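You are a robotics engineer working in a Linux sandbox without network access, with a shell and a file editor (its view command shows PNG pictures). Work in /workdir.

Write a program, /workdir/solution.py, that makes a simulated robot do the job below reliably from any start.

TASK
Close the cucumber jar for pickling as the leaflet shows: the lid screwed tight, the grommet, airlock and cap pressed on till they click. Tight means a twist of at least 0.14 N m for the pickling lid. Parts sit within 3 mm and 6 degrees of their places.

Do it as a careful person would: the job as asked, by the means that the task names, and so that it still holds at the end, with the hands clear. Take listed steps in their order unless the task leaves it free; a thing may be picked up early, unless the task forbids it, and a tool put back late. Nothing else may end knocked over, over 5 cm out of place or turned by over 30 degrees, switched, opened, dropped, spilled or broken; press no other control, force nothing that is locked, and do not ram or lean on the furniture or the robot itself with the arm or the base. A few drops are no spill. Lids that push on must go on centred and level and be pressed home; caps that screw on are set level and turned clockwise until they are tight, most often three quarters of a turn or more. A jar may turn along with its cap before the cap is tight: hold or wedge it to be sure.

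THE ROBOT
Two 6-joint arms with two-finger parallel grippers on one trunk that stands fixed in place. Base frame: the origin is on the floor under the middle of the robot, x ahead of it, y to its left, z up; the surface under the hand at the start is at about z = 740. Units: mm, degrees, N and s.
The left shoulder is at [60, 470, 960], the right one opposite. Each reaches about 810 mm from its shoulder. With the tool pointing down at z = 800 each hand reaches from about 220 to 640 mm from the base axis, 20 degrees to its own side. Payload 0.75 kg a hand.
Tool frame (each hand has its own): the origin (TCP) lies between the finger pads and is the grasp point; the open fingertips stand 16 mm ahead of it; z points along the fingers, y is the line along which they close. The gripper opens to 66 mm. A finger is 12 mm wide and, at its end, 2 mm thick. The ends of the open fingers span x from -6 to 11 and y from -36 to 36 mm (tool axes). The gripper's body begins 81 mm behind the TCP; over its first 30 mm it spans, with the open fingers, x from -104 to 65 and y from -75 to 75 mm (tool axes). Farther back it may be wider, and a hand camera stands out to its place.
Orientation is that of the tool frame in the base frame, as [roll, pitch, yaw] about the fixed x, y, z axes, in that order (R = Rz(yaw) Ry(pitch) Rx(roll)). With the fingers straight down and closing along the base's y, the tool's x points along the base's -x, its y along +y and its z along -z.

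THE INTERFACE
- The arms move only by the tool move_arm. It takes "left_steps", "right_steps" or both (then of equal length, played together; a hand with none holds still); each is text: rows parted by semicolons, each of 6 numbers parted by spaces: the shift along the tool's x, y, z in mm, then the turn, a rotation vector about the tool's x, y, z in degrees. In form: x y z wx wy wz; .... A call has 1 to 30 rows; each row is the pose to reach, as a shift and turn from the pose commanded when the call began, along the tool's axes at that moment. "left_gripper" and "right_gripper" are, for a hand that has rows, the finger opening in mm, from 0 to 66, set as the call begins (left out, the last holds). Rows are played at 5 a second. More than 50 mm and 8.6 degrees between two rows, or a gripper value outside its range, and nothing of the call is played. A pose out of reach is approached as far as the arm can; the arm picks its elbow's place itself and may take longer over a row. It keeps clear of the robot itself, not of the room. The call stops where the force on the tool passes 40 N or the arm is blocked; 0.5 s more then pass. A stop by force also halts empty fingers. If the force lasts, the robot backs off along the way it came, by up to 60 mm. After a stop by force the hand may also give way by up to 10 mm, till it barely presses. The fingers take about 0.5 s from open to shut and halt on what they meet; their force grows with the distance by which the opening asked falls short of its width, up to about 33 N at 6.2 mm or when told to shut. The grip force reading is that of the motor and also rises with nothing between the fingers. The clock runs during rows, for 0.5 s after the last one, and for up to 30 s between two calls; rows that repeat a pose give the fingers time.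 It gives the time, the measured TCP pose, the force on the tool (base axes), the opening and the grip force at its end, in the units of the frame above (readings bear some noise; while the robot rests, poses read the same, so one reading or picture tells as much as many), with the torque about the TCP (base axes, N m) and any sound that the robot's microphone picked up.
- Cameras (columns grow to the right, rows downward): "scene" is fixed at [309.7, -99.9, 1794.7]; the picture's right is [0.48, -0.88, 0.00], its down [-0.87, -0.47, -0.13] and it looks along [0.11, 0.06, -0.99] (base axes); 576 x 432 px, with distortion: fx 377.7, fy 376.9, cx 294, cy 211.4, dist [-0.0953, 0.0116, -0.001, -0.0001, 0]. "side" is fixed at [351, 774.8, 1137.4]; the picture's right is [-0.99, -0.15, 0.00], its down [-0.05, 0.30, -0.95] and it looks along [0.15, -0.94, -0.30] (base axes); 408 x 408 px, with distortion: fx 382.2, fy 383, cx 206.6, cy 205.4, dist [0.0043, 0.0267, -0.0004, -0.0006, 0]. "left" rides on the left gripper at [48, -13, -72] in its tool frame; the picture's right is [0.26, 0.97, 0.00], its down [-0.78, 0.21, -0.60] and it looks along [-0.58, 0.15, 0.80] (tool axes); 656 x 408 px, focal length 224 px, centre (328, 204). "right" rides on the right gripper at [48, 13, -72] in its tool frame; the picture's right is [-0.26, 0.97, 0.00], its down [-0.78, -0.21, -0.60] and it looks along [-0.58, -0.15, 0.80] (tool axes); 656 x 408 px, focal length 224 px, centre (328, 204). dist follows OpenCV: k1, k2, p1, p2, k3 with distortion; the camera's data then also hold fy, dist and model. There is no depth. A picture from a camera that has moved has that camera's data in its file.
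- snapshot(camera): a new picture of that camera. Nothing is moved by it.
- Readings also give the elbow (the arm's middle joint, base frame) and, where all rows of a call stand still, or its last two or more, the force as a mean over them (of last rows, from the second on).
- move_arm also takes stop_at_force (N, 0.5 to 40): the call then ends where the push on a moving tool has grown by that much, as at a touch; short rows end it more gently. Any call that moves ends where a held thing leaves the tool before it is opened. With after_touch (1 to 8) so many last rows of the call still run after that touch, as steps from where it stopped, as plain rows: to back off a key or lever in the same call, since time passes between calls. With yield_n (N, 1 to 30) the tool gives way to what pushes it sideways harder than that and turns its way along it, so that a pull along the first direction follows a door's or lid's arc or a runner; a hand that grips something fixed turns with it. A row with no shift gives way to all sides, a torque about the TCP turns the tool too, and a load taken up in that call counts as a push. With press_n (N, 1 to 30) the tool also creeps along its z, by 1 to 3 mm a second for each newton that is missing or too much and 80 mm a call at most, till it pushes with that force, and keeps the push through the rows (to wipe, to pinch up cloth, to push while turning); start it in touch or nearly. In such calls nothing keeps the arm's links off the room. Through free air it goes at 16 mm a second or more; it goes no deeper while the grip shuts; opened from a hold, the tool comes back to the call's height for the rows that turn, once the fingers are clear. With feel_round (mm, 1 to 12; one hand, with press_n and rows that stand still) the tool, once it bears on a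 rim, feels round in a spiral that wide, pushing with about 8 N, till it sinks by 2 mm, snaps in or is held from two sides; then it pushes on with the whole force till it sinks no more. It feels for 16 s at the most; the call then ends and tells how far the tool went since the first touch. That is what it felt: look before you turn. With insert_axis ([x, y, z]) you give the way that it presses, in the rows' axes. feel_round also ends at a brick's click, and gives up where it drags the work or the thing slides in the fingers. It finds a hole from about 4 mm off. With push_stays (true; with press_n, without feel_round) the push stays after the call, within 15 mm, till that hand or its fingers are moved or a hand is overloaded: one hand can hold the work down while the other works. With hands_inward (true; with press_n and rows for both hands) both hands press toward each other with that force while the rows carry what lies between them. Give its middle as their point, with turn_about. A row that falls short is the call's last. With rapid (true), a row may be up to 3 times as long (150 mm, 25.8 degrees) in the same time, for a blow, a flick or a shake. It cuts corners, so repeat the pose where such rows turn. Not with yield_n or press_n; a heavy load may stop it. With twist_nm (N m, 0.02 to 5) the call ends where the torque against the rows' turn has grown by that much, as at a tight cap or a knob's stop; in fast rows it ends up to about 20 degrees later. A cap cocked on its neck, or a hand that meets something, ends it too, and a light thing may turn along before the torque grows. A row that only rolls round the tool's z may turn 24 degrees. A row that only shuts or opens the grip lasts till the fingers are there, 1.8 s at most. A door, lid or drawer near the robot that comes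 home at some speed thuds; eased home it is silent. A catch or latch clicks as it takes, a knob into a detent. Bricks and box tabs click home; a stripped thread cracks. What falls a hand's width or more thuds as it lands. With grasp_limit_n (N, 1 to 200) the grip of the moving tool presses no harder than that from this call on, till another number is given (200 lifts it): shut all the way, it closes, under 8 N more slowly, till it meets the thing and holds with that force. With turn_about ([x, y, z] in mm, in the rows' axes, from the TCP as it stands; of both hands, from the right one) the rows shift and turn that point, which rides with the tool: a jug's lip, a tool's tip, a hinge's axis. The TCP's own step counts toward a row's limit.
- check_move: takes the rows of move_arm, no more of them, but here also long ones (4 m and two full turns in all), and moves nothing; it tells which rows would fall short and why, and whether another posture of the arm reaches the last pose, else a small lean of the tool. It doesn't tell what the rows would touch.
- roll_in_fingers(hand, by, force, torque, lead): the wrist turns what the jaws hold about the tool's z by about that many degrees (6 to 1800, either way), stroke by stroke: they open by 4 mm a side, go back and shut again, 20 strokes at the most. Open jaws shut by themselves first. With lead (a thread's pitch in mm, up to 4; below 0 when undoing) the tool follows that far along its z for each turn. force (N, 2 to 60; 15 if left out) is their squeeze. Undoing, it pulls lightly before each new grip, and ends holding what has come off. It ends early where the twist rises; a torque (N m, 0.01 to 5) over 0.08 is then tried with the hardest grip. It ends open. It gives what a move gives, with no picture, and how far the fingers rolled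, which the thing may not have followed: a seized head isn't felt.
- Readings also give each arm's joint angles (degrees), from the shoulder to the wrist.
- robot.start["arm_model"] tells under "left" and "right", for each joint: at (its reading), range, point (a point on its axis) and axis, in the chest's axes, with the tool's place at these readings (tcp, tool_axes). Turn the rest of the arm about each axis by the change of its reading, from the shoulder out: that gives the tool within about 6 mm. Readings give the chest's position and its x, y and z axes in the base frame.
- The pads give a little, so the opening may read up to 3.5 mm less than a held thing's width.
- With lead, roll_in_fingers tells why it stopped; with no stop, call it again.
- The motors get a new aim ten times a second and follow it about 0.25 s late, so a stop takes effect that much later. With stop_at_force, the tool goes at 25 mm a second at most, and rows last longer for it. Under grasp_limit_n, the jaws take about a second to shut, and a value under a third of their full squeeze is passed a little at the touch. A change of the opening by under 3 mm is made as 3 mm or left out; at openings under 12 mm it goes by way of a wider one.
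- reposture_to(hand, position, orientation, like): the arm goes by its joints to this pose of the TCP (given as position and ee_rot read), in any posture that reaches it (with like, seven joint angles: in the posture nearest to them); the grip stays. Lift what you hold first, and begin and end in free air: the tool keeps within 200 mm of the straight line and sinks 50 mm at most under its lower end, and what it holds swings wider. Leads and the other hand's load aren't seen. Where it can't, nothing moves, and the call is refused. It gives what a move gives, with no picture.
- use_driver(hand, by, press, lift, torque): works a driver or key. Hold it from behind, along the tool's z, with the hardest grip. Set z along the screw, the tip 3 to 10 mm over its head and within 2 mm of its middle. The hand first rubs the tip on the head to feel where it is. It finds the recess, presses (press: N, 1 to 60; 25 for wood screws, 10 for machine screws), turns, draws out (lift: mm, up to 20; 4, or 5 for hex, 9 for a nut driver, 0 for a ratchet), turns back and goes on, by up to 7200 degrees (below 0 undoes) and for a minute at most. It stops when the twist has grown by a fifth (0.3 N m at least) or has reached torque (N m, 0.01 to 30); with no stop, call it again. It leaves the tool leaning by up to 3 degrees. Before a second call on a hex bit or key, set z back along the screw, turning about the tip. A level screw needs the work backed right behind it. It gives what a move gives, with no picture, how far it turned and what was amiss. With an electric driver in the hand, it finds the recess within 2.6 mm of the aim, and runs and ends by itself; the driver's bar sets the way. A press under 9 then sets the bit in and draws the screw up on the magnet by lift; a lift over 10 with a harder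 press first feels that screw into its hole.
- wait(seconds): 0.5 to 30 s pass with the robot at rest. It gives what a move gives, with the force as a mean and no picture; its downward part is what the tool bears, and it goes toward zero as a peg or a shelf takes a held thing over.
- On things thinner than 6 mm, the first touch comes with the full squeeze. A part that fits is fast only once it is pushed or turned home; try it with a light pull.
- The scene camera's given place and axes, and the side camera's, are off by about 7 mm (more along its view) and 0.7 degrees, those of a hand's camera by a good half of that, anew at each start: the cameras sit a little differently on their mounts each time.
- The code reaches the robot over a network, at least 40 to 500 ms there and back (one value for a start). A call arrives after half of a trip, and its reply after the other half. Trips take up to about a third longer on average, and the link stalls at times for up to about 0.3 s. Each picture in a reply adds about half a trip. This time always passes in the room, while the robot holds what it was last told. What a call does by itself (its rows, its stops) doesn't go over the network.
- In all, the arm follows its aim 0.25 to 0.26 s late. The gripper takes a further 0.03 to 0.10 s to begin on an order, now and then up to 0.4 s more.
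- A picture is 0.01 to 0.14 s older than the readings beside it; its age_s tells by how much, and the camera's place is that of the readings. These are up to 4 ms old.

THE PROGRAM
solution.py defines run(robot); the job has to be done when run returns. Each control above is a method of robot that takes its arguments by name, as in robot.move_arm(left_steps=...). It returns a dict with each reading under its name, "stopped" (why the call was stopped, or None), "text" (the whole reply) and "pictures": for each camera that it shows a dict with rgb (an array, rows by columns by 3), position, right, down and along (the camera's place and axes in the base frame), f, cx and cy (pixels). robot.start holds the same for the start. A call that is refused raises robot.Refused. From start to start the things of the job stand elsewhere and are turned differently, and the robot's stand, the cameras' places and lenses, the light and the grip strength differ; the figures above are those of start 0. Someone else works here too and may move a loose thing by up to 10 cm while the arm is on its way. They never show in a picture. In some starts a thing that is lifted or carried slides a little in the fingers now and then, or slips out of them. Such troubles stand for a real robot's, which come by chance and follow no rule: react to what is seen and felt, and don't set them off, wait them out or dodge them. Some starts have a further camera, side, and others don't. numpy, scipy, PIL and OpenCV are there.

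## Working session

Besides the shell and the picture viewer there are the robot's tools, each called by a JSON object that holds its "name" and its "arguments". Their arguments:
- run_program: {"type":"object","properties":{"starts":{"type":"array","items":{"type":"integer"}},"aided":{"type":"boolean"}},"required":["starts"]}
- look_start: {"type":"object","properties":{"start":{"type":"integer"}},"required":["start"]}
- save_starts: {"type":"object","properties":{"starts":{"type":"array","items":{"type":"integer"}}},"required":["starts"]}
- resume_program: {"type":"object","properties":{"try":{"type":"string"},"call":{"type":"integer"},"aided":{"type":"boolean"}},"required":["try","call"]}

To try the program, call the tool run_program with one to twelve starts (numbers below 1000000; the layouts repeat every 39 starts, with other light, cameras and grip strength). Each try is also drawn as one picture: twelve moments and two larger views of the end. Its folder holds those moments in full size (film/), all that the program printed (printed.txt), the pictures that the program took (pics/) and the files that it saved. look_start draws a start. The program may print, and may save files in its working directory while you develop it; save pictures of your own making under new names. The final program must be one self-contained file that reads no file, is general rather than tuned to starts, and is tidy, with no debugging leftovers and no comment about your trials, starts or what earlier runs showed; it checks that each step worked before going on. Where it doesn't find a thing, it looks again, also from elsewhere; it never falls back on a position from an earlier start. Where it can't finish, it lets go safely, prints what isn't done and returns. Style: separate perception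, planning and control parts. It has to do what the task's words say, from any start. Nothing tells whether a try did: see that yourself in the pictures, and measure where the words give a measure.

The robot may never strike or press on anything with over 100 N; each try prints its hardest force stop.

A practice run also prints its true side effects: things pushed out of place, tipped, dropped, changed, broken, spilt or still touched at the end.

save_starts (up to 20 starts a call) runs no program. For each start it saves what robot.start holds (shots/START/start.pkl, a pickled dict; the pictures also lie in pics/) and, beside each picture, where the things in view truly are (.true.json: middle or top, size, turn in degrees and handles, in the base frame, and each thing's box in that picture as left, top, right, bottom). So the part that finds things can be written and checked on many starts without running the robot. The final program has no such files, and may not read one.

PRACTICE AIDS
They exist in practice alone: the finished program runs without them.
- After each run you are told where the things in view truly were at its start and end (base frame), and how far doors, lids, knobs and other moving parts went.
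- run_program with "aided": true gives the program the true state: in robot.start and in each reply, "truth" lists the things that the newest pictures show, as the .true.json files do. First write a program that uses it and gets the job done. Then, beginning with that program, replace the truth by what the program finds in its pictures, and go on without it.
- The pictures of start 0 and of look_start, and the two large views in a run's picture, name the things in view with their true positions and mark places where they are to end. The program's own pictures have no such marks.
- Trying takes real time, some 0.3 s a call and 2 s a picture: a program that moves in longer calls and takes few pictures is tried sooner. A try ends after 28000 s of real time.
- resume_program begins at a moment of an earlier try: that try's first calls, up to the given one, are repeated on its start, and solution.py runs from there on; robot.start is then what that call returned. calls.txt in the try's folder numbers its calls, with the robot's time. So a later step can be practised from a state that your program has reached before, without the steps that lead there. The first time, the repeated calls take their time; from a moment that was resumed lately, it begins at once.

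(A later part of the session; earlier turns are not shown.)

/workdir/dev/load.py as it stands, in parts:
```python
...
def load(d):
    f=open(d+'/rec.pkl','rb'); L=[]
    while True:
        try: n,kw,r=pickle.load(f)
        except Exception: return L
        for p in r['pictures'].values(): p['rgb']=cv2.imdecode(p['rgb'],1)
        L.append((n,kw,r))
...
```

```bash
cd /workdir && cat dev/src/40_control.py dev/src/50_job.py
```

```text
# =============================================================================================
# Control: moving the soft arms
# =============================================================================================

JOINT_STIFFNESS = np.array([1.4, 4.4, 4.1, 1.5, 2.0, 1.0])         # N m per degree
JOINT_FRICTION = np.array([0.22, 0.68, 0.38, 0.06, 0.06, 0.22])    # in degrees of command
ROW_SHIFT, ROW_TURN = 45.0, 8.0


def gravity_lead(q):
    """How far the command has to lead the joints to bear the arm's weight."""
    upper, fore = np.sin(np.radians([q[1] + 11.0, q[1] + q[2]]))
    return np.array([0.0, -1.15 * upper - 0.45 * fore, -0.35 * fore, 0.0, -0.25, 0.0])


def push_lead(side, q, push, point):
    """How far the command has to lead for a point of the tool to push straight down."""
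    return -push * np.degrees(arm_jacobian(side, q, point)[2]) / 1000 / JOINT_STIFFNESS


def rows_needed(side, corners):
    """Cuts a joint path finely and counts the rows that it takes to get to each of its points."""
    fine = np.vstack([np.linspace(a, b, 40) for a, b in zip(corners, corners[1:])])
    _, _, tcp, axes = arm_chain(side, fine)
    shift = np.linalg.norm(np.diff(tcp, axis=0), axis=1) / ROW_SHIFT
    swing = np.linalg.norm(rotvec_of(axes[1:] @ np.swapaxes(axes[:-1], 1, 2)), axis=1) / ROW_TURN
    return fine, np.r_[0.0, np.cumsum(np.maximum(shift, swing) + 1e-9)]


class Arm:
    """One arm's readings, and the joint angles that it is thought to be commanded to."""

    def __init__(self, side, reply):
        self.side = side
        self.read(reply)
        self.bias = np.zeros(6)    # the lead that is needed beyond gravity_lead
        self.restart()

    def restart(self):
        """At the start and after a stop, the arm is commanded to stay where it is."""
        self.command = self.holding(self.q)
        self.drag = np.zeros(6)    # how far each joint's friction is taken up, from -1 to 1

    def read(self, reply):
        axes = Rotation.from_euler("xyz", reply[self.side + "_ee_rot"], degrees=True).as_matrix()
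        self.q = arm_joints(self.side, np.array(reply[self.side + "_position"], float), axes)
        self.opening = reply[self.side + "_grip_width"]
        self.force = np.array(reply.get(self.side + "_mean force", reply[self.side + "_ft_force"]))
        self.torque = np.array(reply[self.side + "_torque"], float)

    def holding(self, q):
        """The command under which the joints rest at q without any strain."""
        return q + gravity_lead(q) + self.bias

    def learn_bias(self):
        self.bias += 0.5 * (self.command - JOINT_FRICTION * self.drag - self.holding(self.q))

    def steps(self, commands):
        """The rows that take the command through these joint angles; they then count as sent."""
        _, _, tcp, axes = arm_chain(self.side, np.vstack([self.command, commands]))
        rows = np.hstack([(tcp[1:] - tcp[0]) @ axes[0], rotvec_of(axes[0].T @ axes[1:])])
        for change in np.diff(np.vstack([self.command, commands]), axis=0):
            self.drag = np.clip(self.drag + change / JOINT_FRICTION, -1, 1)
        self.command = np.array(commands[-1])
        return "; ".join(" ".join(f"{value:.3f}" for value in row) for row in rows)

    def commands_along(self, path, push=0.0, point=(0.0, 0.0, 0.0)):
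        """Commands for a joint path, led by what weight, friction and a push will hold back."""
        commands = []
        for before, q in zip([self.q, *path], path):
            lead = push_lead(self.side, q, push, point)
            way = np.tanh((q - before + np.clip(lead, -0.3, 0.3)) / 0.2)
            commands.append(self.holding(q) + lead + JOINT_FRICTION * way)
        return commands


class Body:
    """The robot's two arms and its cameras."""

    def __init__(self, robot):
        self.robot = robot
        self.arms = {side: Arm(side, robot.start) for side in SIDES}

    def send(self, commands, opening=None, **options):
        """Plays joint commands, given for each arm that moves, and returns the reply."""
        for side, rows in commands.items():
            options[side + "_steps"] = self.arms[side].steps(rows)
            if opening is not None:
                options[side + "_gripper"] = float(opening)
        reply = self.robot.move_arm(**options)
        for arm in self.arms.values():
            arm.read(reply)
        for side in commands if reply["stopped"] else ():
            self.arms[side].restart()
        return reply

    def travel(self, paths, opening=None):
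        """Moves one arm or both through free air along joint paths, easing into the end."""
        cut = {side: rows_needed(side, [self.arms[side].command, *self.arms[side].commands_along(path)])
               for side, path in paths.items()}
        length = max(max(count[-1] for _, count in cut.values()), 0.3)
        rows = int(np.ceil(length + 0.6))
        share = np.r_[np.linspace(0, 1 - min(0.25 / length, 0.4), rows + 1)[1:], 1.0]
        commands = {side: np.column_stack([np.interp(share * count[-1], count, joint)
                                           for joint in fine.T])
                    for side, (fine, count) in cut.items()}
        for batch in np.array_split(np.arange(rows + 1), rows // 28 + 1):
            reply = self.send({side: c[batch] for side, c in commands.items()}, opening)
            if reply["stopped"]:
                raise Trouble(f"the arm was stopped on its way: {reply['stopped']}")
        for side in paths:
            self.arms[side].learn_bias()

    def shift(self, side, change, rows=2, **options):
        """Changes the command by some joint angles, evenly over the rows."""
        arm = self.arms[side]
        return self.send({side: arm.command + np.outer(np.arange(1, rows + 1) / rows, change)}, **options)

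    def bear(self, side, path, push, point, **options):
        """Follows a fine joint path while a point of the tool pushes straight down."""
        arm = self.arms[side]
        commands = arm.commands_along(path, push, point)
        return self.send({side: [(arm.command + commands[0]) / 2, *commands]}, **options)

    def relax(self, side):
        """Takes all strain off the joints where they stand."""
        arm = self.arms[side]
        self.shift(side, arm.holding(arm.q) - arm.command, 3)

    def grip(self, side, opening, rows=2, **options):
        arm = self.arms[side]
        if np.abs(arm.holding(arm.q) - arm.command)[1] > 2 * JOINT_FRICTION[1]:
            self.relax(side)
        self.send({side: [arm.holding(arm.q)] * rows}, opening, **options)

    def miss(self, side, goal, point):
        """How far a point of the tool is from where it would be at the goal's joint angles."""
        _, _, tcp, axes = arm_chain(side, np.array([goal, self.arms[side].q]))
        return np.subtract(*(tcp + axes @ point))

    def nudge(self, side, goal, point, height_weight=0.7):
        """Moves a point of the tool a short way to its goal, sparing joints that would reverse."""
        arm = self.arms[side]
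        slope = arm_jacobian(side, arm.q, point)
        weights = np.array([2.0, 2.0, height_weight, 1.2, 1.2, 0.3])
        wanted = np.r_[self.miss(side, goal, point), slope[3:] @ (goal - arm.q)] * weights
        slope = slope * weights[:, None]
        options = []
        for used in product((0, 1), repeat=3):
            part = slope * np.r_[used, 1, 1, 1]
            change = np.linalg.solve(part.T @ part + 0.3 * np.eye(6), part.T @ wanted)
            slack = np.tanh(np.abs(change) / 0.03) * JOINT_FRICTION * (np.sign(change) - arm.drag)
            doubt = part * (0.25 * np.abs(slack) + 0.06)
            options.append((np.sum((wanted - part @ change)**2) + np.sum(doubt**2), change + slack))
        change = min(options, key=lambda option: option[0])[1]
        rows = int(np.linalg.norm(wanted[:3] / weights[:3]) / 8) + 1
        return self.send({side: arm.command + np.outer(np.r_[1:rows + 1, rows] / rows, change)})

    def picture(self, camera):
        opening = self.arms[camera].opening if camera in SIDES else None
        return View(camera, self.robot.snapshot(camera=camera)["pictures"][camera], opening)
# =============================================================================================
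# The job
# =============================================================================================

# Poses of the left hand for the first look round: TCP, heading, tilt and sideways lean.
SURVEY = (((260, 200, 1060), 0, -5, 0), ((430, 190, 1050), 25, -12, -14),
          ((440, 300, 1040), 10, -6, 14), ((380, 400, 1050), 85, 12, 10),
          ((290, 300, 1070), 55, -15, -14))
PARKED = ((300, 540, 1110), 10, 0, 0)


@dataclass(frozen=True)
class Seat:
    """Where a part goes: the height of its underside over the jar's, and where it enters."""
    height: float
    entry: float


SEATS = {PRESS: Seat(121, 165), WEIGHT: Seat(124, 165), LID: Seat(159, 165), GROMMET: Seat(179.5, 186.5),
         AIRLOCK: Seat(177, 194.5), FLOAT: Seat(241, 269), CAP: Seat(260, 269)}


THREAD_PITCH = 6.0


def posture(side, tcp, heading, tilt, lean):
    s = SIDES[side]
    return arm_joints(side, np.array(tcp) * [1.0, -s, 1.0], hand_axes(s * heading, tilt) @ about(0, s * lean))


class Job:
    def __init__(self, robot):
        self.body, self.world = Body(robot), World()
        self.planner, self.rig = Planner(self.world), self.world.rig
        self.views = {}            # the newest view of each camera
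        self.load = None           # the part in the working hand, in its tool frame
        self.working = None

    def view(self, camera):
        self.views[camera] = self.rig.aim(self.body.picture(camera))
        return self.views[camera]

    def survey(self):
        views = []
        for pose in SURVEY + (PARKED,):
            self.body.travel({side: [posture(side, *pose)] for side in SIDES})
            views += [self.body.picture(camera) for camera in (["scene"] if pose is PARKED else SIDES)]
        self.views = {view.camera: view for view in views}
        self.world.calibrate(views)
        for shape in (JAR, BLOCK) + PARTS:
            if shape not in self.world.things:
                self.world.search(shape, views, level_axes(24)[:12] if shape is AIRLOCK else [UP])
        self.world.leaflet = find_leaflet(self.views["scene"], self.world.others())

    def go(self, side, q, opening=None):
        if self.working not in (None, side):
            self.go(self.working, posture(self.working, *PARKED))
        self.working, arm = side, self.body.arms[side]
        route = self.planner.route(side, arm.q, q, max(opening or 0, arm.opening), self.load)
        self.body.travel({side: route}, opening)

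    def tool(self):
        return self.rig.tool(self.working, self.body.arms[self.working].q)

    def slide(self, stance, thing, start, end):
        """Moves the tool straight up or down between two heights over its stance on a thing."""
        rises = np.linspace(start, end, int(abs(end - start) / 20) + 2)[1:]
        self.body.travel({stance.side: list(self.planner.joints(stance, thing, rises))})

    def measure(self, shape, view):
        """Finds a part at rest anew in a close view, which also refines the calibration."""
        world, known = self.world, self.world.things[shape]
        lying = abs(known.axis[2]) < 0.95
        fit = world.fit(view, known, spread_of(4, 1, 0, 4 * lying), self.load)
        if not (fit and fit.good):
            return False
        near = [other for other in world.marks if other is not shape]
        world.sight(view, near, 1.5, self.load)
        if shape in world.marks and np.linalg.norm(fit.thing.foot - known.foot) < 3:
            self.rig.add_sighting(view, world.marks[shape], fit.thing, fit.information)
        world.adjust([view])
        fit = world.fit(view, world.things[shape] if shape in world.marks else fit.thing,
                        spread_of(3, 0.5, 0, 3 * lying), self.load)
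        world.things[shape] = fit.thing
        return fit.good

    def look_at(self, shape, side, q, opening=None):
        arm = self.body.arms[side]
        spot = self.planner.outlook(side, q, self.world.things[shape], self.views[side], opening or arm.opening, self.load)
        if np.abs(spot - arm.q).max() > 1.5 or side != self.working:
            self.go(side, spot, opening)
        return self.measure(shape, self.view(side))

    def measure_load(self, view):
        tcp, axes = self.tool()
        spread = np.diag([2.0, 0.4, 2.0, 0.5, 2.0, 0.5]) @ block_diag(axes.T, axes.T)
        fit = fit_outline(view, self.load.carried(tcp, axes), spread)
        if fit.good:
            self.load = fit.thing.seen_from(tcp, axes)
        return fit.good

    def close_on(self, stance, thing):
        grip = GRIPS[thing.shape]
        goal, point = self.planner.joints(stance, thing), stance.held.at(grip.height)
        for _ in range(4):
            self.body.nudge(stance.side, goal, point, 1.5)
            if np.linalg.norm(self.body.miss(stance.side, goal, point) / [1.5, 1.5, 2]) < 1:
                break
        self.body.grip(stance.side, 0, 4 if grip.force > 8 else 8, grasp_limit_n=grip.force)

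    def pick(self, stance):
        shape, side = stance.held.shape, stance.side
        grip, arm = GRIPS[shape], self.body.arms[side]
        if not self.look_at(shape, side, self.planner.joints(stance, self.world.things[shape], HOVER), grip.opening):
            raise Trouble(f"the {shape.name} is not where it was")
        thing = self.world.things[shape]
        hover = self.planner.joints(stance, thing, HOVER)
        if np.abs(hover - arm.q).max() > 2:
            self.go(side, hover)
        self.slide(stance, thing, HOVER, 5)
        self.close_on(stance, thing)
        self.load = thing.seen_from(*self.tool())
        self.load = self.load.moved([0, -self.load.at(grip.height)[1], 0])
        self.world.remove(shape)
        self.slide(stance, thing, 0, HOVER)
        self.measure_load(self.view(side))

    def release(self, stance, thing, rise):
        self.body.grip(stance.side, GRIPS[thing.shape].opening)
        self.load = None
        self.world.put(thing)
        self.slide(stance, thing, 0, rise)

    def set_down(self, rest):
        side = self.working
        stance = self.planner.stance(side, self.load, rest)
        self.go(side, self.planner.joints(stance, rest, HOVER))
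        self.slide(stance, rest, HOVER, -2)
        self.release(stance, rest, HOVER)

    def goal(self, shape):
        anchor = self.world.things[LID if LID in self.world.stack else JAR]
        return Thing(shape, np.r_[anchor.foot[:2], TABLE_Z + SEATS[shape].height])

    def rise(self, shape):
        return SEATS[shape].entry - SEATS[shape].height + 22

    def fetch(self, shape):
        """Takes a part in such a way that it can be put in its place."""
        while True:
            goal = self.goal(shape)
            stance, rest = self.planner.first_leg(self.world.things[shape], goal, self.rise(shape))
            self.pick(stance)
            if rest is goal:
                return
            self.set_down(rest)

    def offset(self, goal):
        return self.load.carried(*self.tool()).foot - goal.foot

    def step_to(self, stance, goal, height):
        """One short move of the held part toward a height over its goal."""
        self.body.nudge(stance.side, self.planner.joints(stance, goal, height), self.load.foot)
        return self.offset(goal)

    def bring(self, shape):
        """Carries the part in hand to just over its place."""
        side, rise = self.working, self.rise(shape)
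        stance = self.planner.stance(side, self.load, self.goal(shape), rise)
        self.look_at(LID if LID in self.world.stack else JAR, side, self.planner.joints(stance, self.goal(shape), rise))
        self.measure_load(self.views[side])
        stance, goal = replace(stance, held=self.load), self.goal(shape)
        self.go(side, self.planner.joints(stance, goal, rise))
        self.slide(stance, goal, rise, rise - 14)
        return stance, goal

    def lower(self, stance, goal, lowest=-6.0):
        """Lowers the held part in small steps until it bears on something."""
        arm, seat = self.body.arms[stance.side], SEATS[goal.shape]
        entry = seat.entry - seat.height
        offset, free = self.offset(goal), arm.force[2]
        for _ in range(25):
            height = offset[2]
            if entry + 1 < height < entry + 6 and np.hypot(*offset[:2]) > 1.2:
                step = 0.5
            elif 9 < height < entry - 5:
                step = min(height - 4, 12)
            else:
                step = 3.5
            offset = self.step_to(stance, goal, height - step)
            if arm.force[2] > free + 3.5 or offset[2] < lowest:
                break
            free = 0.6 * free + 0.4 * min(arm.force[2], free + 1)
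        return offset

    def lay_in(self, shape, lowest=-6.0):
        self.fetch(shape)
        stance, goal = self.bring(shape)
        offset = self.lower(stance, goal, lowest)
        return stance, goal.moved(offset * UP)

    def let_go(self, stance, thing):
        self.release(stance, thing, self.rise(thing.shape) + 10)
        self.world.stack.append(thing.shape)
        self.look_at(thing.shape, stance.side, self.body.arms[stance.side].q)

    def swing(self, stance, lid, angle, push, step=7.5, **options):
        """Turns the tool about the lid's axis, following the thread; tells how far it got."""
        angles = np.linspace(0, angle, int(np.ceil(abs(angle) / step)) + 1)[1:]
        turned = replace(stance, heading=stance.heading + angles)
        path = self.planner.joints(turned, lid, np.minimum(angles, 0) * THREAD_PITCH / 360)
        before = self.tool()[1]
        reply = self.body.bear(stance.side, path, push, stance.held.at(GRIPS[LID].height), **options)
        return rotvec_of(self.tool()[1] @ before.T)[2], reply["stopped"]

    def screw(self):
        world = self.world
        stance, span = self.planner.stroke(world.things[LID], self.working)
        side, arm = stance.side, self.body.arms[stance.side]
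        self.go(side, self.planner.joints(stance, world.things[LID], 25), GRIPS[LID].opening)
        total = 0.0
        while total > -1100:
            self.measure(LID, self.view(side))
            lid = world.things[LID]
            self.body.travel({side: [self.planner.joints(stance, lid, 5)]})
            self.close_on(stance, lid)
            angle, stopped = self.swing(stance, lid, 12 - span if span > 60 else -span, 6, twist_nm=0.14)
            total += angle
            lid = lid.moved(angle * THREAD_PITCH / 360 * UP)
            turned = replace(stance, heading=stance.heading + angle)
            tight = False
            if stopped:
                self.swing(turned, lid, -12, 14, 3)
                tight = arm.torque[2] > 0.24
                turned = replace(turned, heading=turned.heading - 12)
            self.body.grip(side, GRIPS[LID].opening)
            world.put(lid)
            if tight:
                self.slide(turned, lid, 0, 50)
                self.look_at(LID, side, arm.q)
                return
            headings = np.linspace(turned.heading, stance.heading, int(span / 10) + 1)
            self.body.travel({side: [self.planner.joints(turned, lid, 8),
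                                     *self.planner.joints(replace(stance, heading=headings), lid, 20)]})
        raise Trouble("the lid does not get tight")

    def shove(self, point, pushes):
        """Pushes straight down, harder each time, until there is a click."""
        side = self.working
        q = self.body.arms[side].q
        clicked = any("click" in self.body.bear(side, [q] * 3, push, point)["text"] for push in pushes)
        self.body.relax(side)
        return clicked

    def press_home(self, stance, opening):
        shape, side = stance.held.shape, stance.side
        thing, arm = self.world.things[shape], self.body.arms[side]
        stance = replace(stance, held=pressed_pose(shape, stance.held.axis))
        point = stance.held.at(shape.height)
        self.go(side, self.planner.joints(stance, thing, 22), opening)
        self.slide(stance, thing, 22, 8)
        free = arm.force[2]
        for _ in range(8):
            height = -self.body.miss(side, self.planner.joints(stance, thing), point)[2]
            self.body.nudge(side, self.planner.joints(stance, thing, height - 3.5), point)
            if arm.force[2] > free + 3.5:
                break
        clicked = self.shove(point, (9, 13, 17, 21, 25, 29, 33))
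        self.slide(stance, thing, 0, 45)
        self.look_at(shape, side, arm.q, 50)
        return clicked
```

```bash
cd /workdir && cat dev/build.py dev/rec.py dev/dbg.py dev/exp.py dev/load.py dev/mock.py dev/t_plan.py
```

```text
"""build.py [extra.py ...]: concatenates dev/src/*.py (+ dev extras) into solution.py; always writes dev/sol.py (clean)."""
import sys,glob
src='\n\n'.join(open(f).read().rstrip('\n')+'\n' for f in sorted(glob.glob('dev/src/*.py')))
open('dev/sol.py','w').write(src)
if sys.argv[1:]!=['lib']:
    for e in sys.argv[1:]: src+='\n\n'+open('dev/'+e).read()
    open('solution.py','w').write(src); compile(src,'solution.py','exec')
print(len(src.splitlines()),'lines')
import pickle as _pk, sys as _sys
np.set_printoptions(precision=2, suppress=True, linewidth=170)
class Recorder:
    """Writes every call and reply to rec.pkl (a stream of pickles)."""
    def __init__(s, robot):
        s._r=robot; s.start=robot.start; s.Refused=robot.Refused; s.f=open('rec.pkl','wb'); s.n=0; s.last=robot.start; s.put('start',{},robot.start)
    def put(s,name,kw,r):
        r=dict(r); r['pictures']={k:dict(p,rgb=cv2.imencode('.png',p['rgb'],[cv2.IMWRITE_PNG_COMPRESSION,1])[1]) for k,p in (r.get('pictures') or {}).items()}
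        _pk.dump((name,kw,r),s.f); s.f.flush()
    def __getattr__(s,name):
        def call(**kw):
            r=getattr(s._r,name)(**kw); s.n+=1; s.put(name,kw,r); s.last=r; return r
        return call
import os as _os, time as _time, traceback as _tb
NAME={'jar':'cucumber jar','press':'pickle press','weight':'pickling weight','lid':'pickling lid','grommet':'grommet','airlock':'airlock','float':'airlock float','cap':'airlock cap','block':'airlock block'}
DBG=dict(t=0,pic=0,ims={},robot=None)
def log(*a): print('%3d %5.1f'%(DBG['robot'].n,DBG['t']),*a,file=DBG['f'],flush=True)
def _wrap(cls,name,after=None,before=None):
    f=getattr(cls,name)
    def g(*a,**k):
        if before: before(*a,**k)
        r=f(*a,**k)
        if after: after(r,*a,**k)
        return r
    setattr(cls,name,g)
def tilt_of(h): return np.degrees(np.arctan2(-h.axis[0],-h.axis[2]))
def _sent(r,b,commands,opening=None,**k):
    DBG['t']=r['time_s']; side=list(commands)[0]; a=b.arms[side]; p=arm_chain(side,a.q)[2]; c=arm_chain(side,a.command-gravity_lead(a.q)-a.bias)[2]
    ex={k:v for k,v in r.items() if not k.startswith(('left','right','chest','truth','pictures','text','time_s')) and v is not None}
    log('  mv',side[0],len(commands[side]),'p',p.round(1),'lead',(c-p).round(1),'F',a.force,a.torque,'g',a.opening,r[side+'_grip_force'],{k:v for k,v in k.items() if not k.endswith(('steps','gripper','_n'))} or '',ex or '')
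_wrap(Body,'send',_sent)
_fit=fit_outline
def fit_outline(view,guess,spread,cover=()):
    f=_fit(view,guess,spread,cover)
    if getattr(view,'n',0) and view.pixel_size(guess.middle)<1.0:
        d=f.thing.foot-guess.foot
        if _sys._getframe(2).f_code.co_name!='sight': log('    fit p%d'%view.n,guess.shape.name,'%.2f/%.2f/%.2f'%(f.support,f.visible,f.colour),'d',d.round(1),'%.1f deg'%angle_between(f.thing.axis,guess.axis),'foot',f.thing.foot.round(1),'' if f.good else 'BAD')
        im=DBG['ims'].setdefault(view.n,{}); im[guess.shape.name]=(view.project(outline(f.thing,view.place,4*view.pixel_size(guess.middle))[0]),f.good)
        out=np.clip(255*(view.image/255)**.8,0,255).astype(np.uint8)[:,:,::-1].copy()
        for uv,good in im.values():
            for x,y in np.round(uv).astype(int):
                if 0<=x<out.shape[1] and 0<=y<out.shape[0]: out[y,x]=(255,0,255) if good else (0,0,255)
        cv2.putText(out,str(view.n),(3,14),0,.5,(255,255,0),1); cv2.imwrite('p%03d.png'%view.n,out)
    return f
def _pic(v,b,c):
    if DBG.get('on'): v.n=DBG['robot'].n; cv2.imwrite('p%03d.png'%v.n,np.clip(v.image,0,255).astype(np.uint8)[:,:,::-1])
_wrap(Body,'picture',_pic)
_wrap(Job,'survey',lambda *a:DBG.update(on=1))
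_wrap(Job,'pick',lambda r,j,s:log('held',j.load.foot-s.held.foot,j.load.axis),lambda j,s:log('PICK',s.held.shape.name,s.side,'tilt %.0f head %.0f cost %.1f'%(tilt_of(s.held),s.heading,s.cost),j.world.things[s.held.shape].middle))
def truth(*names):
    T=DBG['robot'].snapshot(camera='scene').get('truth') or []
    log('TRUTH',*['%s %s %s yaw %s tilt %s |'%(n,t['centre'],t['foot_top_z'],t['yaw'],t['tilt']) for n in names for t in T if t['name']==NAME[n]])
class _P(_pk.Pickler):
    def persistent_id(s,o):
        if isinstance(o,Shape): return o.name
        if isinstance(o,Recorder): return 'ROBOT'
    def reducer_override(s,o):
        if isinstance(o,type) and globals().get(o.__name__) is o and o.__module__==Job.__module__: return eval,('__import__("builtins")._G["%s"]'%o.__name__,)
        if isinstance(o,View): return _pk.copyreg._reconstructor if 0 else __import__('copyreg')._reconstructor,(View,object,None),{**o.__dict__,'image':np.zeros(o.image.shape[:2]+(0,),np.uint8),'free':None,'cache':{}}
        return NotImplemented
class _U(_pk.Unpickler):
    def persistent_load(s,n): return DBG['robot'] if n=='ROBOT' else globals()[n.upper()]
__import__('builtins')._G=globals()
def checkpoint(job,tag,extra=None):
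    n=DBG['robot'].n; log('CHECKPOINT',tag,'call',n)
    with open('ck_%s.pkl'%tag,'wb') as f: _P(f).dump((job,extra,n))
def restore(path):
    job,extra,DBG['robot'].n=_U(open('/workdir/runs/'+path+'.pkl','rb')).load(); DBG['on']=1
    for a in job.body.arms.values(): a.__dict__.setdefault('bias',np.zeros(6))
    return job,extra
def begin(robot):
    DBG['f']=open('log.txt','w'); DBG['robot']=Recorder(robot); return DBG['robot']
_wrap(Job,'step_to',lambda r,*a:log('    off',r.round(1)))
_wrap(Job,'swing',lambda r,*a,**k:log('    swung',r[0].round(0)))
_wrap(Planner,'stroke',lambda r,*a:log('STROKE',r[0].side,'tilt %.0f head %.0f cost %.1f'%(tilt_of(r[0].held),r[0].heading,r[0].cost),r[1]))
def run(robot):
    j=Job(begin(robot)); j.survey()
    for sh in PARTS:
        checkpoint(j,sh.name)
        st,thing=j.lay_in(sh,1.5 if sh is FLOAT else -6); truth('jar',sh.name)
        if sh is AIRLOCK: ok=j.shove(j.load.foot,(9,13,17,21,25,29)); log('CLICK',ok); truth('jar',sh.name)
        j.let_go(st,thing); truth('jar','press',sh.name)
        if sh is LID: j.screw(); truth('jar','press','weight',sh.name)
        if sh in (GROMMET,CAP): log('CLICK',j.press_home(st,15 if sh is GROMMET else 6)); truth('jar',sh.name)
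    checkpoint(j,'end')
import pickle,cv2,glob,json,numpy as np
def load(d):
    f=open(d+'/rec.pkl','rb'); L=[]
    while True:
        try: n,kw,r=pickle.load(f)
        except Exception: return L
        for p in r['pictures'].values(): p['rgb']=cv2.imdecode(p['rgb'],1)
        L.append((n,kw,r))
def truth0(s):
    T={}
    for f in glob.glob(f'/workdir/shots/{s}/pics/*.true.json'):
        for t in json.load(open(f))['things']: T[t['name']]=t
    return T
def montage(ims,cols,out,sc=1):
    ims=[cv2.resize(i,None,fx=sc,fy=sc,interpolation=cv2.INTER_AREA if sc<1 else cv2.INTER_CUBIC) for i in ims]
    h=max(i.shape[0] for i in ims);w=max(i.shape[1] for i in ims)
    W=np.zeros((h*-(-len(ims)//cols),w*cols,3),np.uint8)
    for k,im in enumerate(ims): W[h*(k//cols):h*(k//cols)+im.shape[0],w*(k%cols):w*(k%cols)+im.shape[1]]=im
    cv2.imwrite(out,W[:,:,::-1])
"""Offline smoke test: crude kinematic robot, perception replaced by truth. python3 dev/mock.py 0 1 2 [-v]"""
import sys,os,pickle,traceback,time,io
sys.path.insert(0,'dev'); from load import *
G={'__name__':'solution'}; exec(compile(open('solution.py').read(),'solution.py','exec'),G); globals().update({k:v for k,v in G.items() if not k.startswith('__')})
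NM={'cucumber jar':JAR,'pickle press':PRESS,'pickling weight':WEIGHT,'pickling lid':LID,'grommet':GROMMET,'airlock':AIRLOCK,'airlock float':FLOAT,'airlock cap':CAP,'airlock block':BLOCK}
SEATZ={PRESS:862,WEIGHT:865.5,LID:899,GROMMET:920,AIRLOCK:918,FLOAT:950,CAP:1001}
class Mock:
    class Refused(Exception): pass
    def __init__(s,n):
        s.start=pickle.load(open(f'shots/{n}/start.pkl','rb')); T=truth0(n); s.t=0; s.calls=0; s.pics=0; s.things={}; s.rnd=np.random.default_rng(n)
        for k,sh in NM.items():
            if k in T:
                t=T[k]; ax=about(2,t['yaw']+90)[:,0] if t.get('tilt',0)>45 else UP
                s.things[sh]=resting(sh,t['centre'],ax)
        L=T.get('pickling leaflet'); aw=about(2,L['yaw']+90)[:,0] if L else None
        s.leaflet=Leaflet(np.r_[L['centre'][:2],740]-aw*75,aw,210.) if L else None
        s.q={};s.P={};s.R={};s.g={};s.held={};s.F={};s.tq={};s.turn=0;s.clicked=set();s.hit=set()
        for side in SIDES:
            q=np.delete(s.start[side+'_joint angles'],2); s.q[side]=q; s.P[side],s.R[side]=arm_chain(side,q+gravity_lead(q))[2:]; s.g[side]=66.; s.held[side]=None; s.F[side]=np.zeros(3); s.tq[side]=np.zeros(3)
    def on(s,t): return np.linalg.norm(t.foot[:2]-s.things[JAR].foot[:2])<20 and t.shape is not JAR
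    def move_arm(s,**k):
        s.calls+=1; stop=None; text=''; n=0
        for side in SIDES:
            if side+'_steps' not in k: continue
            rows=np.array([r.split() for r in k[side+'_steps'].split(';')],float); n=len(rows); assert n<=30 and np.isfinite(rows).all(),'rows'
            d=np.vstack([np.zeros(6),rows]); Rs=turn(d[:,3:]); rel=rotvec_of(np.swapaxes(Rs[:-1],1,2)@Rs[1:])
            if np.linalg.norm(np.diff(d[:,:3],axis=0),axis=1).max()>50 or np.linalg.norm(rel,axis=1).max()>8.6: raise s.Refused('row too long %s %s'%(np.linalg.norm(np.diff(d[:,:3],axis=0),axis=1).max(),np.linalg.norm(rel,axis=1).max()))
            tcp,ax=arm_chain(side,s.q[side])[2:]
            if side+'_gripper' in k:
                g=k[side+'_gripper']; assert 0<=g<=66; h=s.held[side]
                if h and g>s.g[side]+1:
                    t=s.things[h.shape]; s.held[side]=None
                    if s.on(t): s.things[h.shape]=Thing(h.shape,np.r_[t.foot[:2],s.seat(h.shape)])
                    else: s.things[h.shape]=resting(h.shape,t.middle,UP if t.axis[2]>.9 else t.axis)
                if not s.held[side]:
                    was=s.g[side]; s.g[side]=g
                    for sh,t in s.things.items():
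                        if sh in GRIPS and g<2*GRIPS[sh].radius-3<was and np.linalg.norm(t.at(GRIPS[sh].height)-tcp-ax@[2.5,0,12])<9.5 and not (s.held[side] and sh is PRESS):
                            s.held[side]=t.seen_from(tcp,ax); s.g[side]=2*GRIPS[sh].radius-1
            P0,R0=s.P[side],s.R[side]
            for row in rows:
                s.P[side],s.R[side]=P0+R0@row[:3],R0@turn(row[3:]); c=arm_joints(side,s.P[side],s.R[side]); assert np.isfinite(c).all(),'out of reach'
                c=c-gravity_lead(s.q[side]*.3+c*.7)+s.rnd.normal(size=6)*[.05,.05,.1,.12,.12,.1]; q0=s.q[side]; q=np.clip(q0,c-JOINT_FRICTION,c+JOINT_FRICTION)
                tcp,ax=arm_chain(side,q)[2:]; h=s.held[side]; depth=0; top=None
                if h:
                    t=h.carried(tcp,ax); depth=s.seat(h.shape)-t.foot[2] if s.on(t) else 740-t.hull()[...,2].min(); top=h.shape
                elif s.g[side]<30:
                    tip=tcp+ax@[3,0,18]; st=[t for t in s.things.values() if s.on(t) and np.linalg.norm(tip[:2]-t.foot[:2])<35 and s.g[side]<2*GRIPS[t.shape].radius-3]
                    if st: t=max(st,key=lambda t:t.at(t.shape.height)[2]); depth=t.at(t.shape.height)[2]-tip[2]; top=t.shape
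                s.F[side]=np.zeros(3); s.tq[side]=np.zeros(3)
                if depth>0:
                    s.F[side]=UP*min(depth*(2 if depth<8 else 1),38); q=arm_joints(side,tcp+depth*UP,ax) if depth<4 else (q0 if top is not LID else arm_joints(side,tcp+depth*UP,ax))
                    if top in (GROMMET,AIRLOCK,CAP) and s.F[side][2]>16 and top not in s.clicked and (top is AIRLOCK or not h): s.clicked.add(top); text='sound: click'
                s.q[side]=q
                if h:
                    s.things[h.shape]=t=h.carried(*arm_chain(side,q)[2:])
                    if h.shape is LID and s.on(t) and t.foot[2]<902:
                        s.turn=min(s.turn-rotvec_of(arm_chain(side,q)[3]@arm_chain(side,q0)[3].T)[2],440)
                        if s.turn==440:
                            s.tq[side]=UP*.32
                            if 'twist_nm' in k: stop='torque'; s.P[side],s.R[side]=arm_chain(side,q+gravity_lead(q))[2:]; break
                pl=s.planner
                others=[t for t in s.things.values() if not (h and t.shape is h.shape)]
                gap=pl.clearance(side,q[None],s.g[side],None,(),others)[0]
                if gap<-4.5: s.hit.add((s.calls,round(gap)))
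        s.t+=.2*n+.8
        return s.reply(stop,text)
    def seat(s,sh): return SEATZ[sh]-(max(s.turn,0)/55 if sh is LID else 1.5*(sh in s.clicked))
    def reply(s,stop=None,text=''):
        r=dict(stopped=stop,text=text,time_s=s.t,pictures={})
        if text: r['sound']='click'
        for side in SIDES:
            tcp,ax=arm_chain(side,s.q[side])[2:]
            r.update({side+'_position':tcp,side+'_ee_rot':Rotation.from_matrix(ax).as_euler('xyz',degrees=True),side+'_grip_width':s.g[side],side+'_grip_force':20.*bool(s.held[side]),side+'_ft_force':s.F[side],side+'_torque':s.tq[side]})
        return r
    def snapshot(s,camera):
        s.pics+=1; s.t+=.6; p=dict(s.start['pictures'][camera])
        if camera in SIDES:
            tcp,ax=arm_chain(camera,s.q[camera])[2:]; pl,A=hand_camera(camera); A=ax@A; p.update(position=tcp+ax@pl,right=A[:,0],down=A[:,1],along=A[:,2])
        return dict(pictures={camera:p},truth=[])
M=[None]
def calibrate(w,views):
    for c in w.rig.values: w.rig.wood[c]=np.zeros(3,np.float32)
    for v in views: w.rig.aim(v)
    w.things.update(M[0].things); w.leaflet=M[0].leaflet; M[0].planner=Planner(w)
def fit(view,guess,spread,cover=()):
    t=M[0].things[guess.shape]; vis=np.mean(sample(view.free_of(cover),view.project(skin(t))[None]))
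    if vis<.4 and view.camera in SIDES: M[0].hit.add((M[0].calls,guess.shape.name,round(vis,2)))
    return Fit(t,.9*(np.linalg.norm(t.middle-guess.middle)<15),.9,.9,np.eye(3))
def search(w,shape,views,axes,*a,**k): w.put(M[0].things[shape]); return True
World.calibrate=calibrate; World.sight=lambda *a,**k:None; World.adjust=lambda *a,**k:None; World.search=search; G['fit_outline']=fit; G['find_leaflet']=lambda *a:M[0].leaflet
if '_fit' in G: G['checkpoint']=lambda *a:None
cv2.imwrite=lambda *a:None
if __name__=='__main__':
  a=[x for x in sys.argv[1:] if x!='-v']
  for n in (range(39) if a==['all'] else map(int,a)):
    os.chdir('/workdir'); m=M[0]=Mock(n); m.planner=Planner(World()); os.makedirs('/tmp/mock/%d'%n,exist_ok=True); os.chdir('/tmp/mock/%d'%n); t0=time.time(); msg='ok'
    try: G['run'](m)
    except Exception as e: msg=repr(e)+' '+' < '.join('%s:%d'%(f.name,f.lineno) for f in traceback.extract_tb(e.__traceback__)[::-1][:7] if f.name!='g')
    print(n,msg,'sim %.0f calls %d pics %d cpu %.0f'%(m.t,m.calls,m.pics,time.time()-t0),'on',sum(m.on(t) for t in m.things.values()),'clicks',len(m.clicked),'turn %.0f'%m.turn,sorted(m.hit,key=lambda h:h[0])[:8],flush=True)
from t_survey import *
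SEAT={PRESS:121,WEIGHT:124,LID:151,GROMMET:178,AIRLOCK:177,FLOAT:240,CAP:260}
RISE={PRESS:65,WEIGHT:60,LID:35,GROMMET:35,AIRLOCK:45,FLOAT:50,CAP:35}
def world(s):
    T=truth0(s); w=World()
    for sh in (JAR,BLOCK)+PARTS:
        t=T.get(NAME[sh.name])
        if t: w.put(resting(sh,t['centre'],about(2,t['yaw']+90)[:,0] if sh is AIRLOCK else UP))
    t=T.get('pickling leaflet')
    if t: a=about(2,t['yaw']+90)[:,0]; w.leaflet=Leaflet(np.r_[t['centre'][:2],740]-98*a,a,214)
    return w
def tilt(st): return round(float(np.degrees(np.arctan2(-st.held.axis[0],-st.held.axis[2]))))
if __name__=='__main__':
  print({s.name:round(float(lying_lean(s))) for s in PARTS})
  for s in range(39):
    w=world(s); P=Planner(w); out=[]; t0=time.time()
    for sh in PARTS:
        goal=Thing(sh,w.things[JAR].at(SEAT[sh])); o=sh.name[:2]+':'
        try:
          while sh in w.things:
            st,to=P.first_leg(w.things[sh],goal,RISE[sh]); rise=RISE[sh] if to is goal else HOVER; e=P.stance(st.side,st.held,to,rise); o+='%s%d'%(st.side[0],tilt(st))
            q0=P.joints(st,w.things[sh],HOVER); w.remove(sh); P.route(st.side,q0,P.joints(e,to,rise),GRIPS[sh].opening,st.held); w.put(to)
            if to is goal: o+='(%.1f)'%e.cost; break
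        except Trouble as e: o+='!'+str(e)[:12]
        w.put(goal); w.stack.append(sh); out.append(o.ljust(17))
    print(s,'%.0fs'%(time.time()-t0),*out)
```

```bash
cd /workdir && cat > /tmp/a.py <<'E'
import sys; sys.path.insert(0,'dev')
from load import *
for s in (2,4,9,12):
    L=load(f'runs/019_start{s}')
    for i,(n,kw,r) in enumerate(L):
        if r.get('heard') or r.get('stopped'):
            side='left' if 'left_steps' in kw else 'right'
            print(s,i,n,repr(r.get('heard')),repr(r.get('stopped')),r[side+'_position'],r[side+'_ft_force'])
print(L[-3][2].keys()); print(L[-3][2]['text'][:1500])
E
python3 /tmp/a.py; grep -n "" runs/019_start4/log.txt | sed -n '/^.*:25[5-9] /,$p' | cut -c1-200 | head -40
```

```text
2 136 move_arm None 'stopped in row 8 (right hand): the torque grew by the amount asked; the commanded pose is now the measured one' [508.0, -70.2, 935.2] [-1.7, -1.2, 0.0]
2 169 move_arm 'snap' None [507.2, -64.7, 957.9] [-1.2, 0.1, 8.1]
2 209 move_arm 'snap' None [503.7, -68.5, 985.2] [-0.9, 0.8, 28.6]
4 121 move_arm None 'stopped in row 21 (right hand): the torque grew by the amount asked; the commanded pose is now the measured one' [354.7, -92.7, 934.7] [-0.1, 0.6, -0.9]
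4 158 move_arm 'snap' None [353.9, -87.3, 956.9] [2.5, 2.0, 18.6]
4 163 move_arm None 'stopped in row 4 (right hand): the force on the tool passed its limit at 40 N (the readings are from after the stop); the commanded pose is now the measured one' [354.2, -87.5, 957.3] [-2.4, -1.6, -0.9]
4 190 move_arm 'snap' None [353.9, -100.3, 995.3] [2.2, 4.7, 20.5]
4 257 move_arm 'snap' None [353.3, -89.9, 1033.1] [-0.3, 1.5, 16.1]
4 260 move_arm 'pop' None [353.1, -90.1, 1032.9] [2.5, 3.6, 28.9]
4 261 move_arm 'snap' None [353.1, -90.1, 1032.9] [0.6, 1.0, 30.3]
9 140 move_arm None 'stopped in row 4 (right hand): the torque grew by the amount asked; the commanded pose is now the measured one' [342.7, -139.8, 928.5] [1.2, 1.6, 2.4]
9 177 move_arm 'snap' None [347.1, -137.3, 953.0] [2.3, 2.4, 16.4]
9 225 move_arm 'snap' None [344.3, -130.6, 993.1] [1.7, -5.1, 22.5]
9 296 move_arm 'snap' None [347.1, -141.4, 1029.1] [-0.6, -1.5, 14.9]
12 127 move_arm None 'stopped in row 3 (right hand): the torque grew by the amount asked; the commanded pose is now the measured one' [386.8, -46.5, 929.2] [-0.5, 0.1, 2.1]
12 168 move_arm 'snap' None [392.8, -42.4, 952.3] [-1.2, -2.7, 21.6]
12 171 move_arm None 'stopped in row 4 (right hand): the force on the tool passed its limit at 40 N (the readings are from after the stop); the commanded pose is now the measured one' [392.8, -42.3, 952.1] [2.3, 2.9, 4.6]
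12 200 move_arm 'snap' None [373.2, -49.3, 968.5] [-1.9, -2.1, 21.7]
12 265 move_arm 'snap' None [389.7, -45.8, 1027.9] [1.3, -0.2, 18.2]
12 269 move_arm 'pop' None [389.8, -46.2, 1027.9] [-1.9, -3.7, 31.1]
12 270 move_arm 'snap' 'stopped in row 4 (right hand): the force on the tool passed its limit at 40 N (the readings are from after the stop); the commanded pose is now the measured one' [389.9, -45.6, 1027.9] [-1.3, -0.6, 4.2]
dict_keys(['stopped', 'text', 'time_s', 'left_position', 'left_ee_rot', 'left_ft_force', 'left_torque', 'left_grip_width', 'left_grip_force', 'left_joint angles', 'left_elbow', 'right_position', 'right_ee_rot', 'right_ft_force', 'right_torque', 'right_grip_width', 'right_grip_force', 'right_joint angles', 'right_elbow', "right joints allow a turn about the tool's z of", 'chest position', 'chest axes', 'stops so far', 'truth', 'pictures'])
time_s: 338.1
left_position: [302.4, 542.0, 1112.0]
left_ee_rot: [179.6, -0.1, 170.2]
left_ft_force: [0.7, 0.3, 0.5]
left_torque: [-0.01, -0.01, 0.02]
left_grip_width: 37.1
left_grip_force: 0.1
left_joint angles: [-16.3, -19.4, 0.0, 100.0, -0.4, 99.3, -26.2]
left_elbow: [17.8, 458.1, 1262.8]
right_position: [390.7, -47.4, 1074.0]
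right_ee_rot: [-174.8, 13.1, -119.1]
right_ft_force: [-3.6, -5.8, -4.1]
right_torque: [0.05, -0.08, 0.06]
right_grip_width: 6.7
right_grip_force: 0.0
right_joint angles: [53.2, 29.4, 0.0, 46.0, -3.5, 91.0, -7.6]
right_elbow: [179.0, -309.8, 1191.9]
right joints allow a turn about the tool's z of: [180.0, -160.0]
chest position: [0.2, 0.0, 959.9]
chest axes: [[1.0, 0.0, 0.0], [0.0, 1.0, 0.0], [0.0, 0.0, 1.0]]
stops so far: 2, the hardest at 40 N
357:255 347.2   mv r 2 p [ 353.8  -89.5 1034.2] lead [-0.1 -0.4 -4.6] F [2.8 2.9 6.4] [-0.07  0.11  0.01] g 6.1 0.0  {'stops so far': '1, the hardest at 40 N'}
358:256 348.7   mv r 4 p [ 353.4  -89.5 1033.8] lead [ -0.2  -1.2 -18.1] F [ 0.19  1.19 11.34] [-0.06  0.01 -0.05] g 6.1 0.6  {'stops so far': '1, the hardest at 40 N'}
359:257 350.2   mv r 4 p [ 353.3  -89.9 1033.1] lead [ -0.3  -1.3 -22.5] F [-0.3  1.5 16.1] [-0.04  0.07 -0.05] g 6.1 0.1  {'heard': 'snap', 'stops so far': '1, the hardest at 40 N'}
360:258 351.7   mv r 4 p [ 353.2  -90.1 1033.1] lead [ -0.5  -1.6 -27.6] F [-0.4 -0.2 15.7] [ 0.05 -0.06 -0.05] g 6.1 0.0  {'stops so far': '1, the hardest at 40 N'}
361:259 353.2   mv r 4 p [ 353.1  -90.2 1033.1] lead [ -0.7  -2.1 -32.6] F [ 2.4  3.6 23.6] [-0.14  0.22 -0.02] g 6.1 0.1  {'stops so far': '1, the hardest at 40 N'}
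362:260 354.7   mv r 4 p [ 353.1  -90.1 1032.9] lead [ -1.   -2.9 -37.4] F [ 2.5  3.6 28.9] [-0.21  0.17 -0.06] g 6.1 0.0  {'heard': 'pop', 'stops so far': '1, the hardest at 40 N'}
363:261 356.2   mv r 4 p [ 353.1  -90.1 1032.9] lead [ -1.4  -3.5 -42.5] F [ 0.6  1.  30.3] [-0.22  0.18 -0.07] g 6.1 0.0  {'heard': 'snap', 'stops so far': '1, the hardest at 40 N'}
364:262 357.7   mv r 4 p [ 353.1  -89.9 1032.8] lead [ -1.8  -4.4 -47.4] F [-1.2  0.2 35.6] [-0.18  0.11 -0.07] g 6.1 0.0  {'stops so far': '1, the hardest at 40 N'}
365:263 359.1   mv r 3 p [ 353.   -90.2 1033.3] lead [ 0.1  0.3 -0.5] F [0.3 0.2 2. ] [-0.04  0.07  0.04] g 6.1 0.0  {'stops so far': '1, the hardest at 40 N'}
366:264 360.4   mv r 3 p [ 352.9  -90.  1081.9] lead [ 2.3  1.5 -3.3] F [-4.7 -4.2 -2.9] [-0.01 -0.01 -0.05] g 6.1 0.1  {'stops so far': '1, the hardest at 40 N'}
367:265 360.4     fit p265 cap 0.99/0.96/1.00 d [-0.3 -0.3 -0.4] 0.0 deg foot [ 352.   -97.1 1003.9] 
368:265 360.4     fit p265 cap 0.99/0.96/1.00 d [ 0.  0. -0.] 0.0 deg foot [ 352.   -97.1 1003.9] 
369:265 360.4 CLICK False
370:266 360.4 TRUTH jar [354.0, -90.0, 822.0] [740.0, 905.0] yaw 143.0 tilt 0 | cap [354.0, -90.0, 1007.0] [1000.0, 1013.0] yaw 141.0 tilt 0 |
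371:266 360.4 CHECKPOINT end call 266
```

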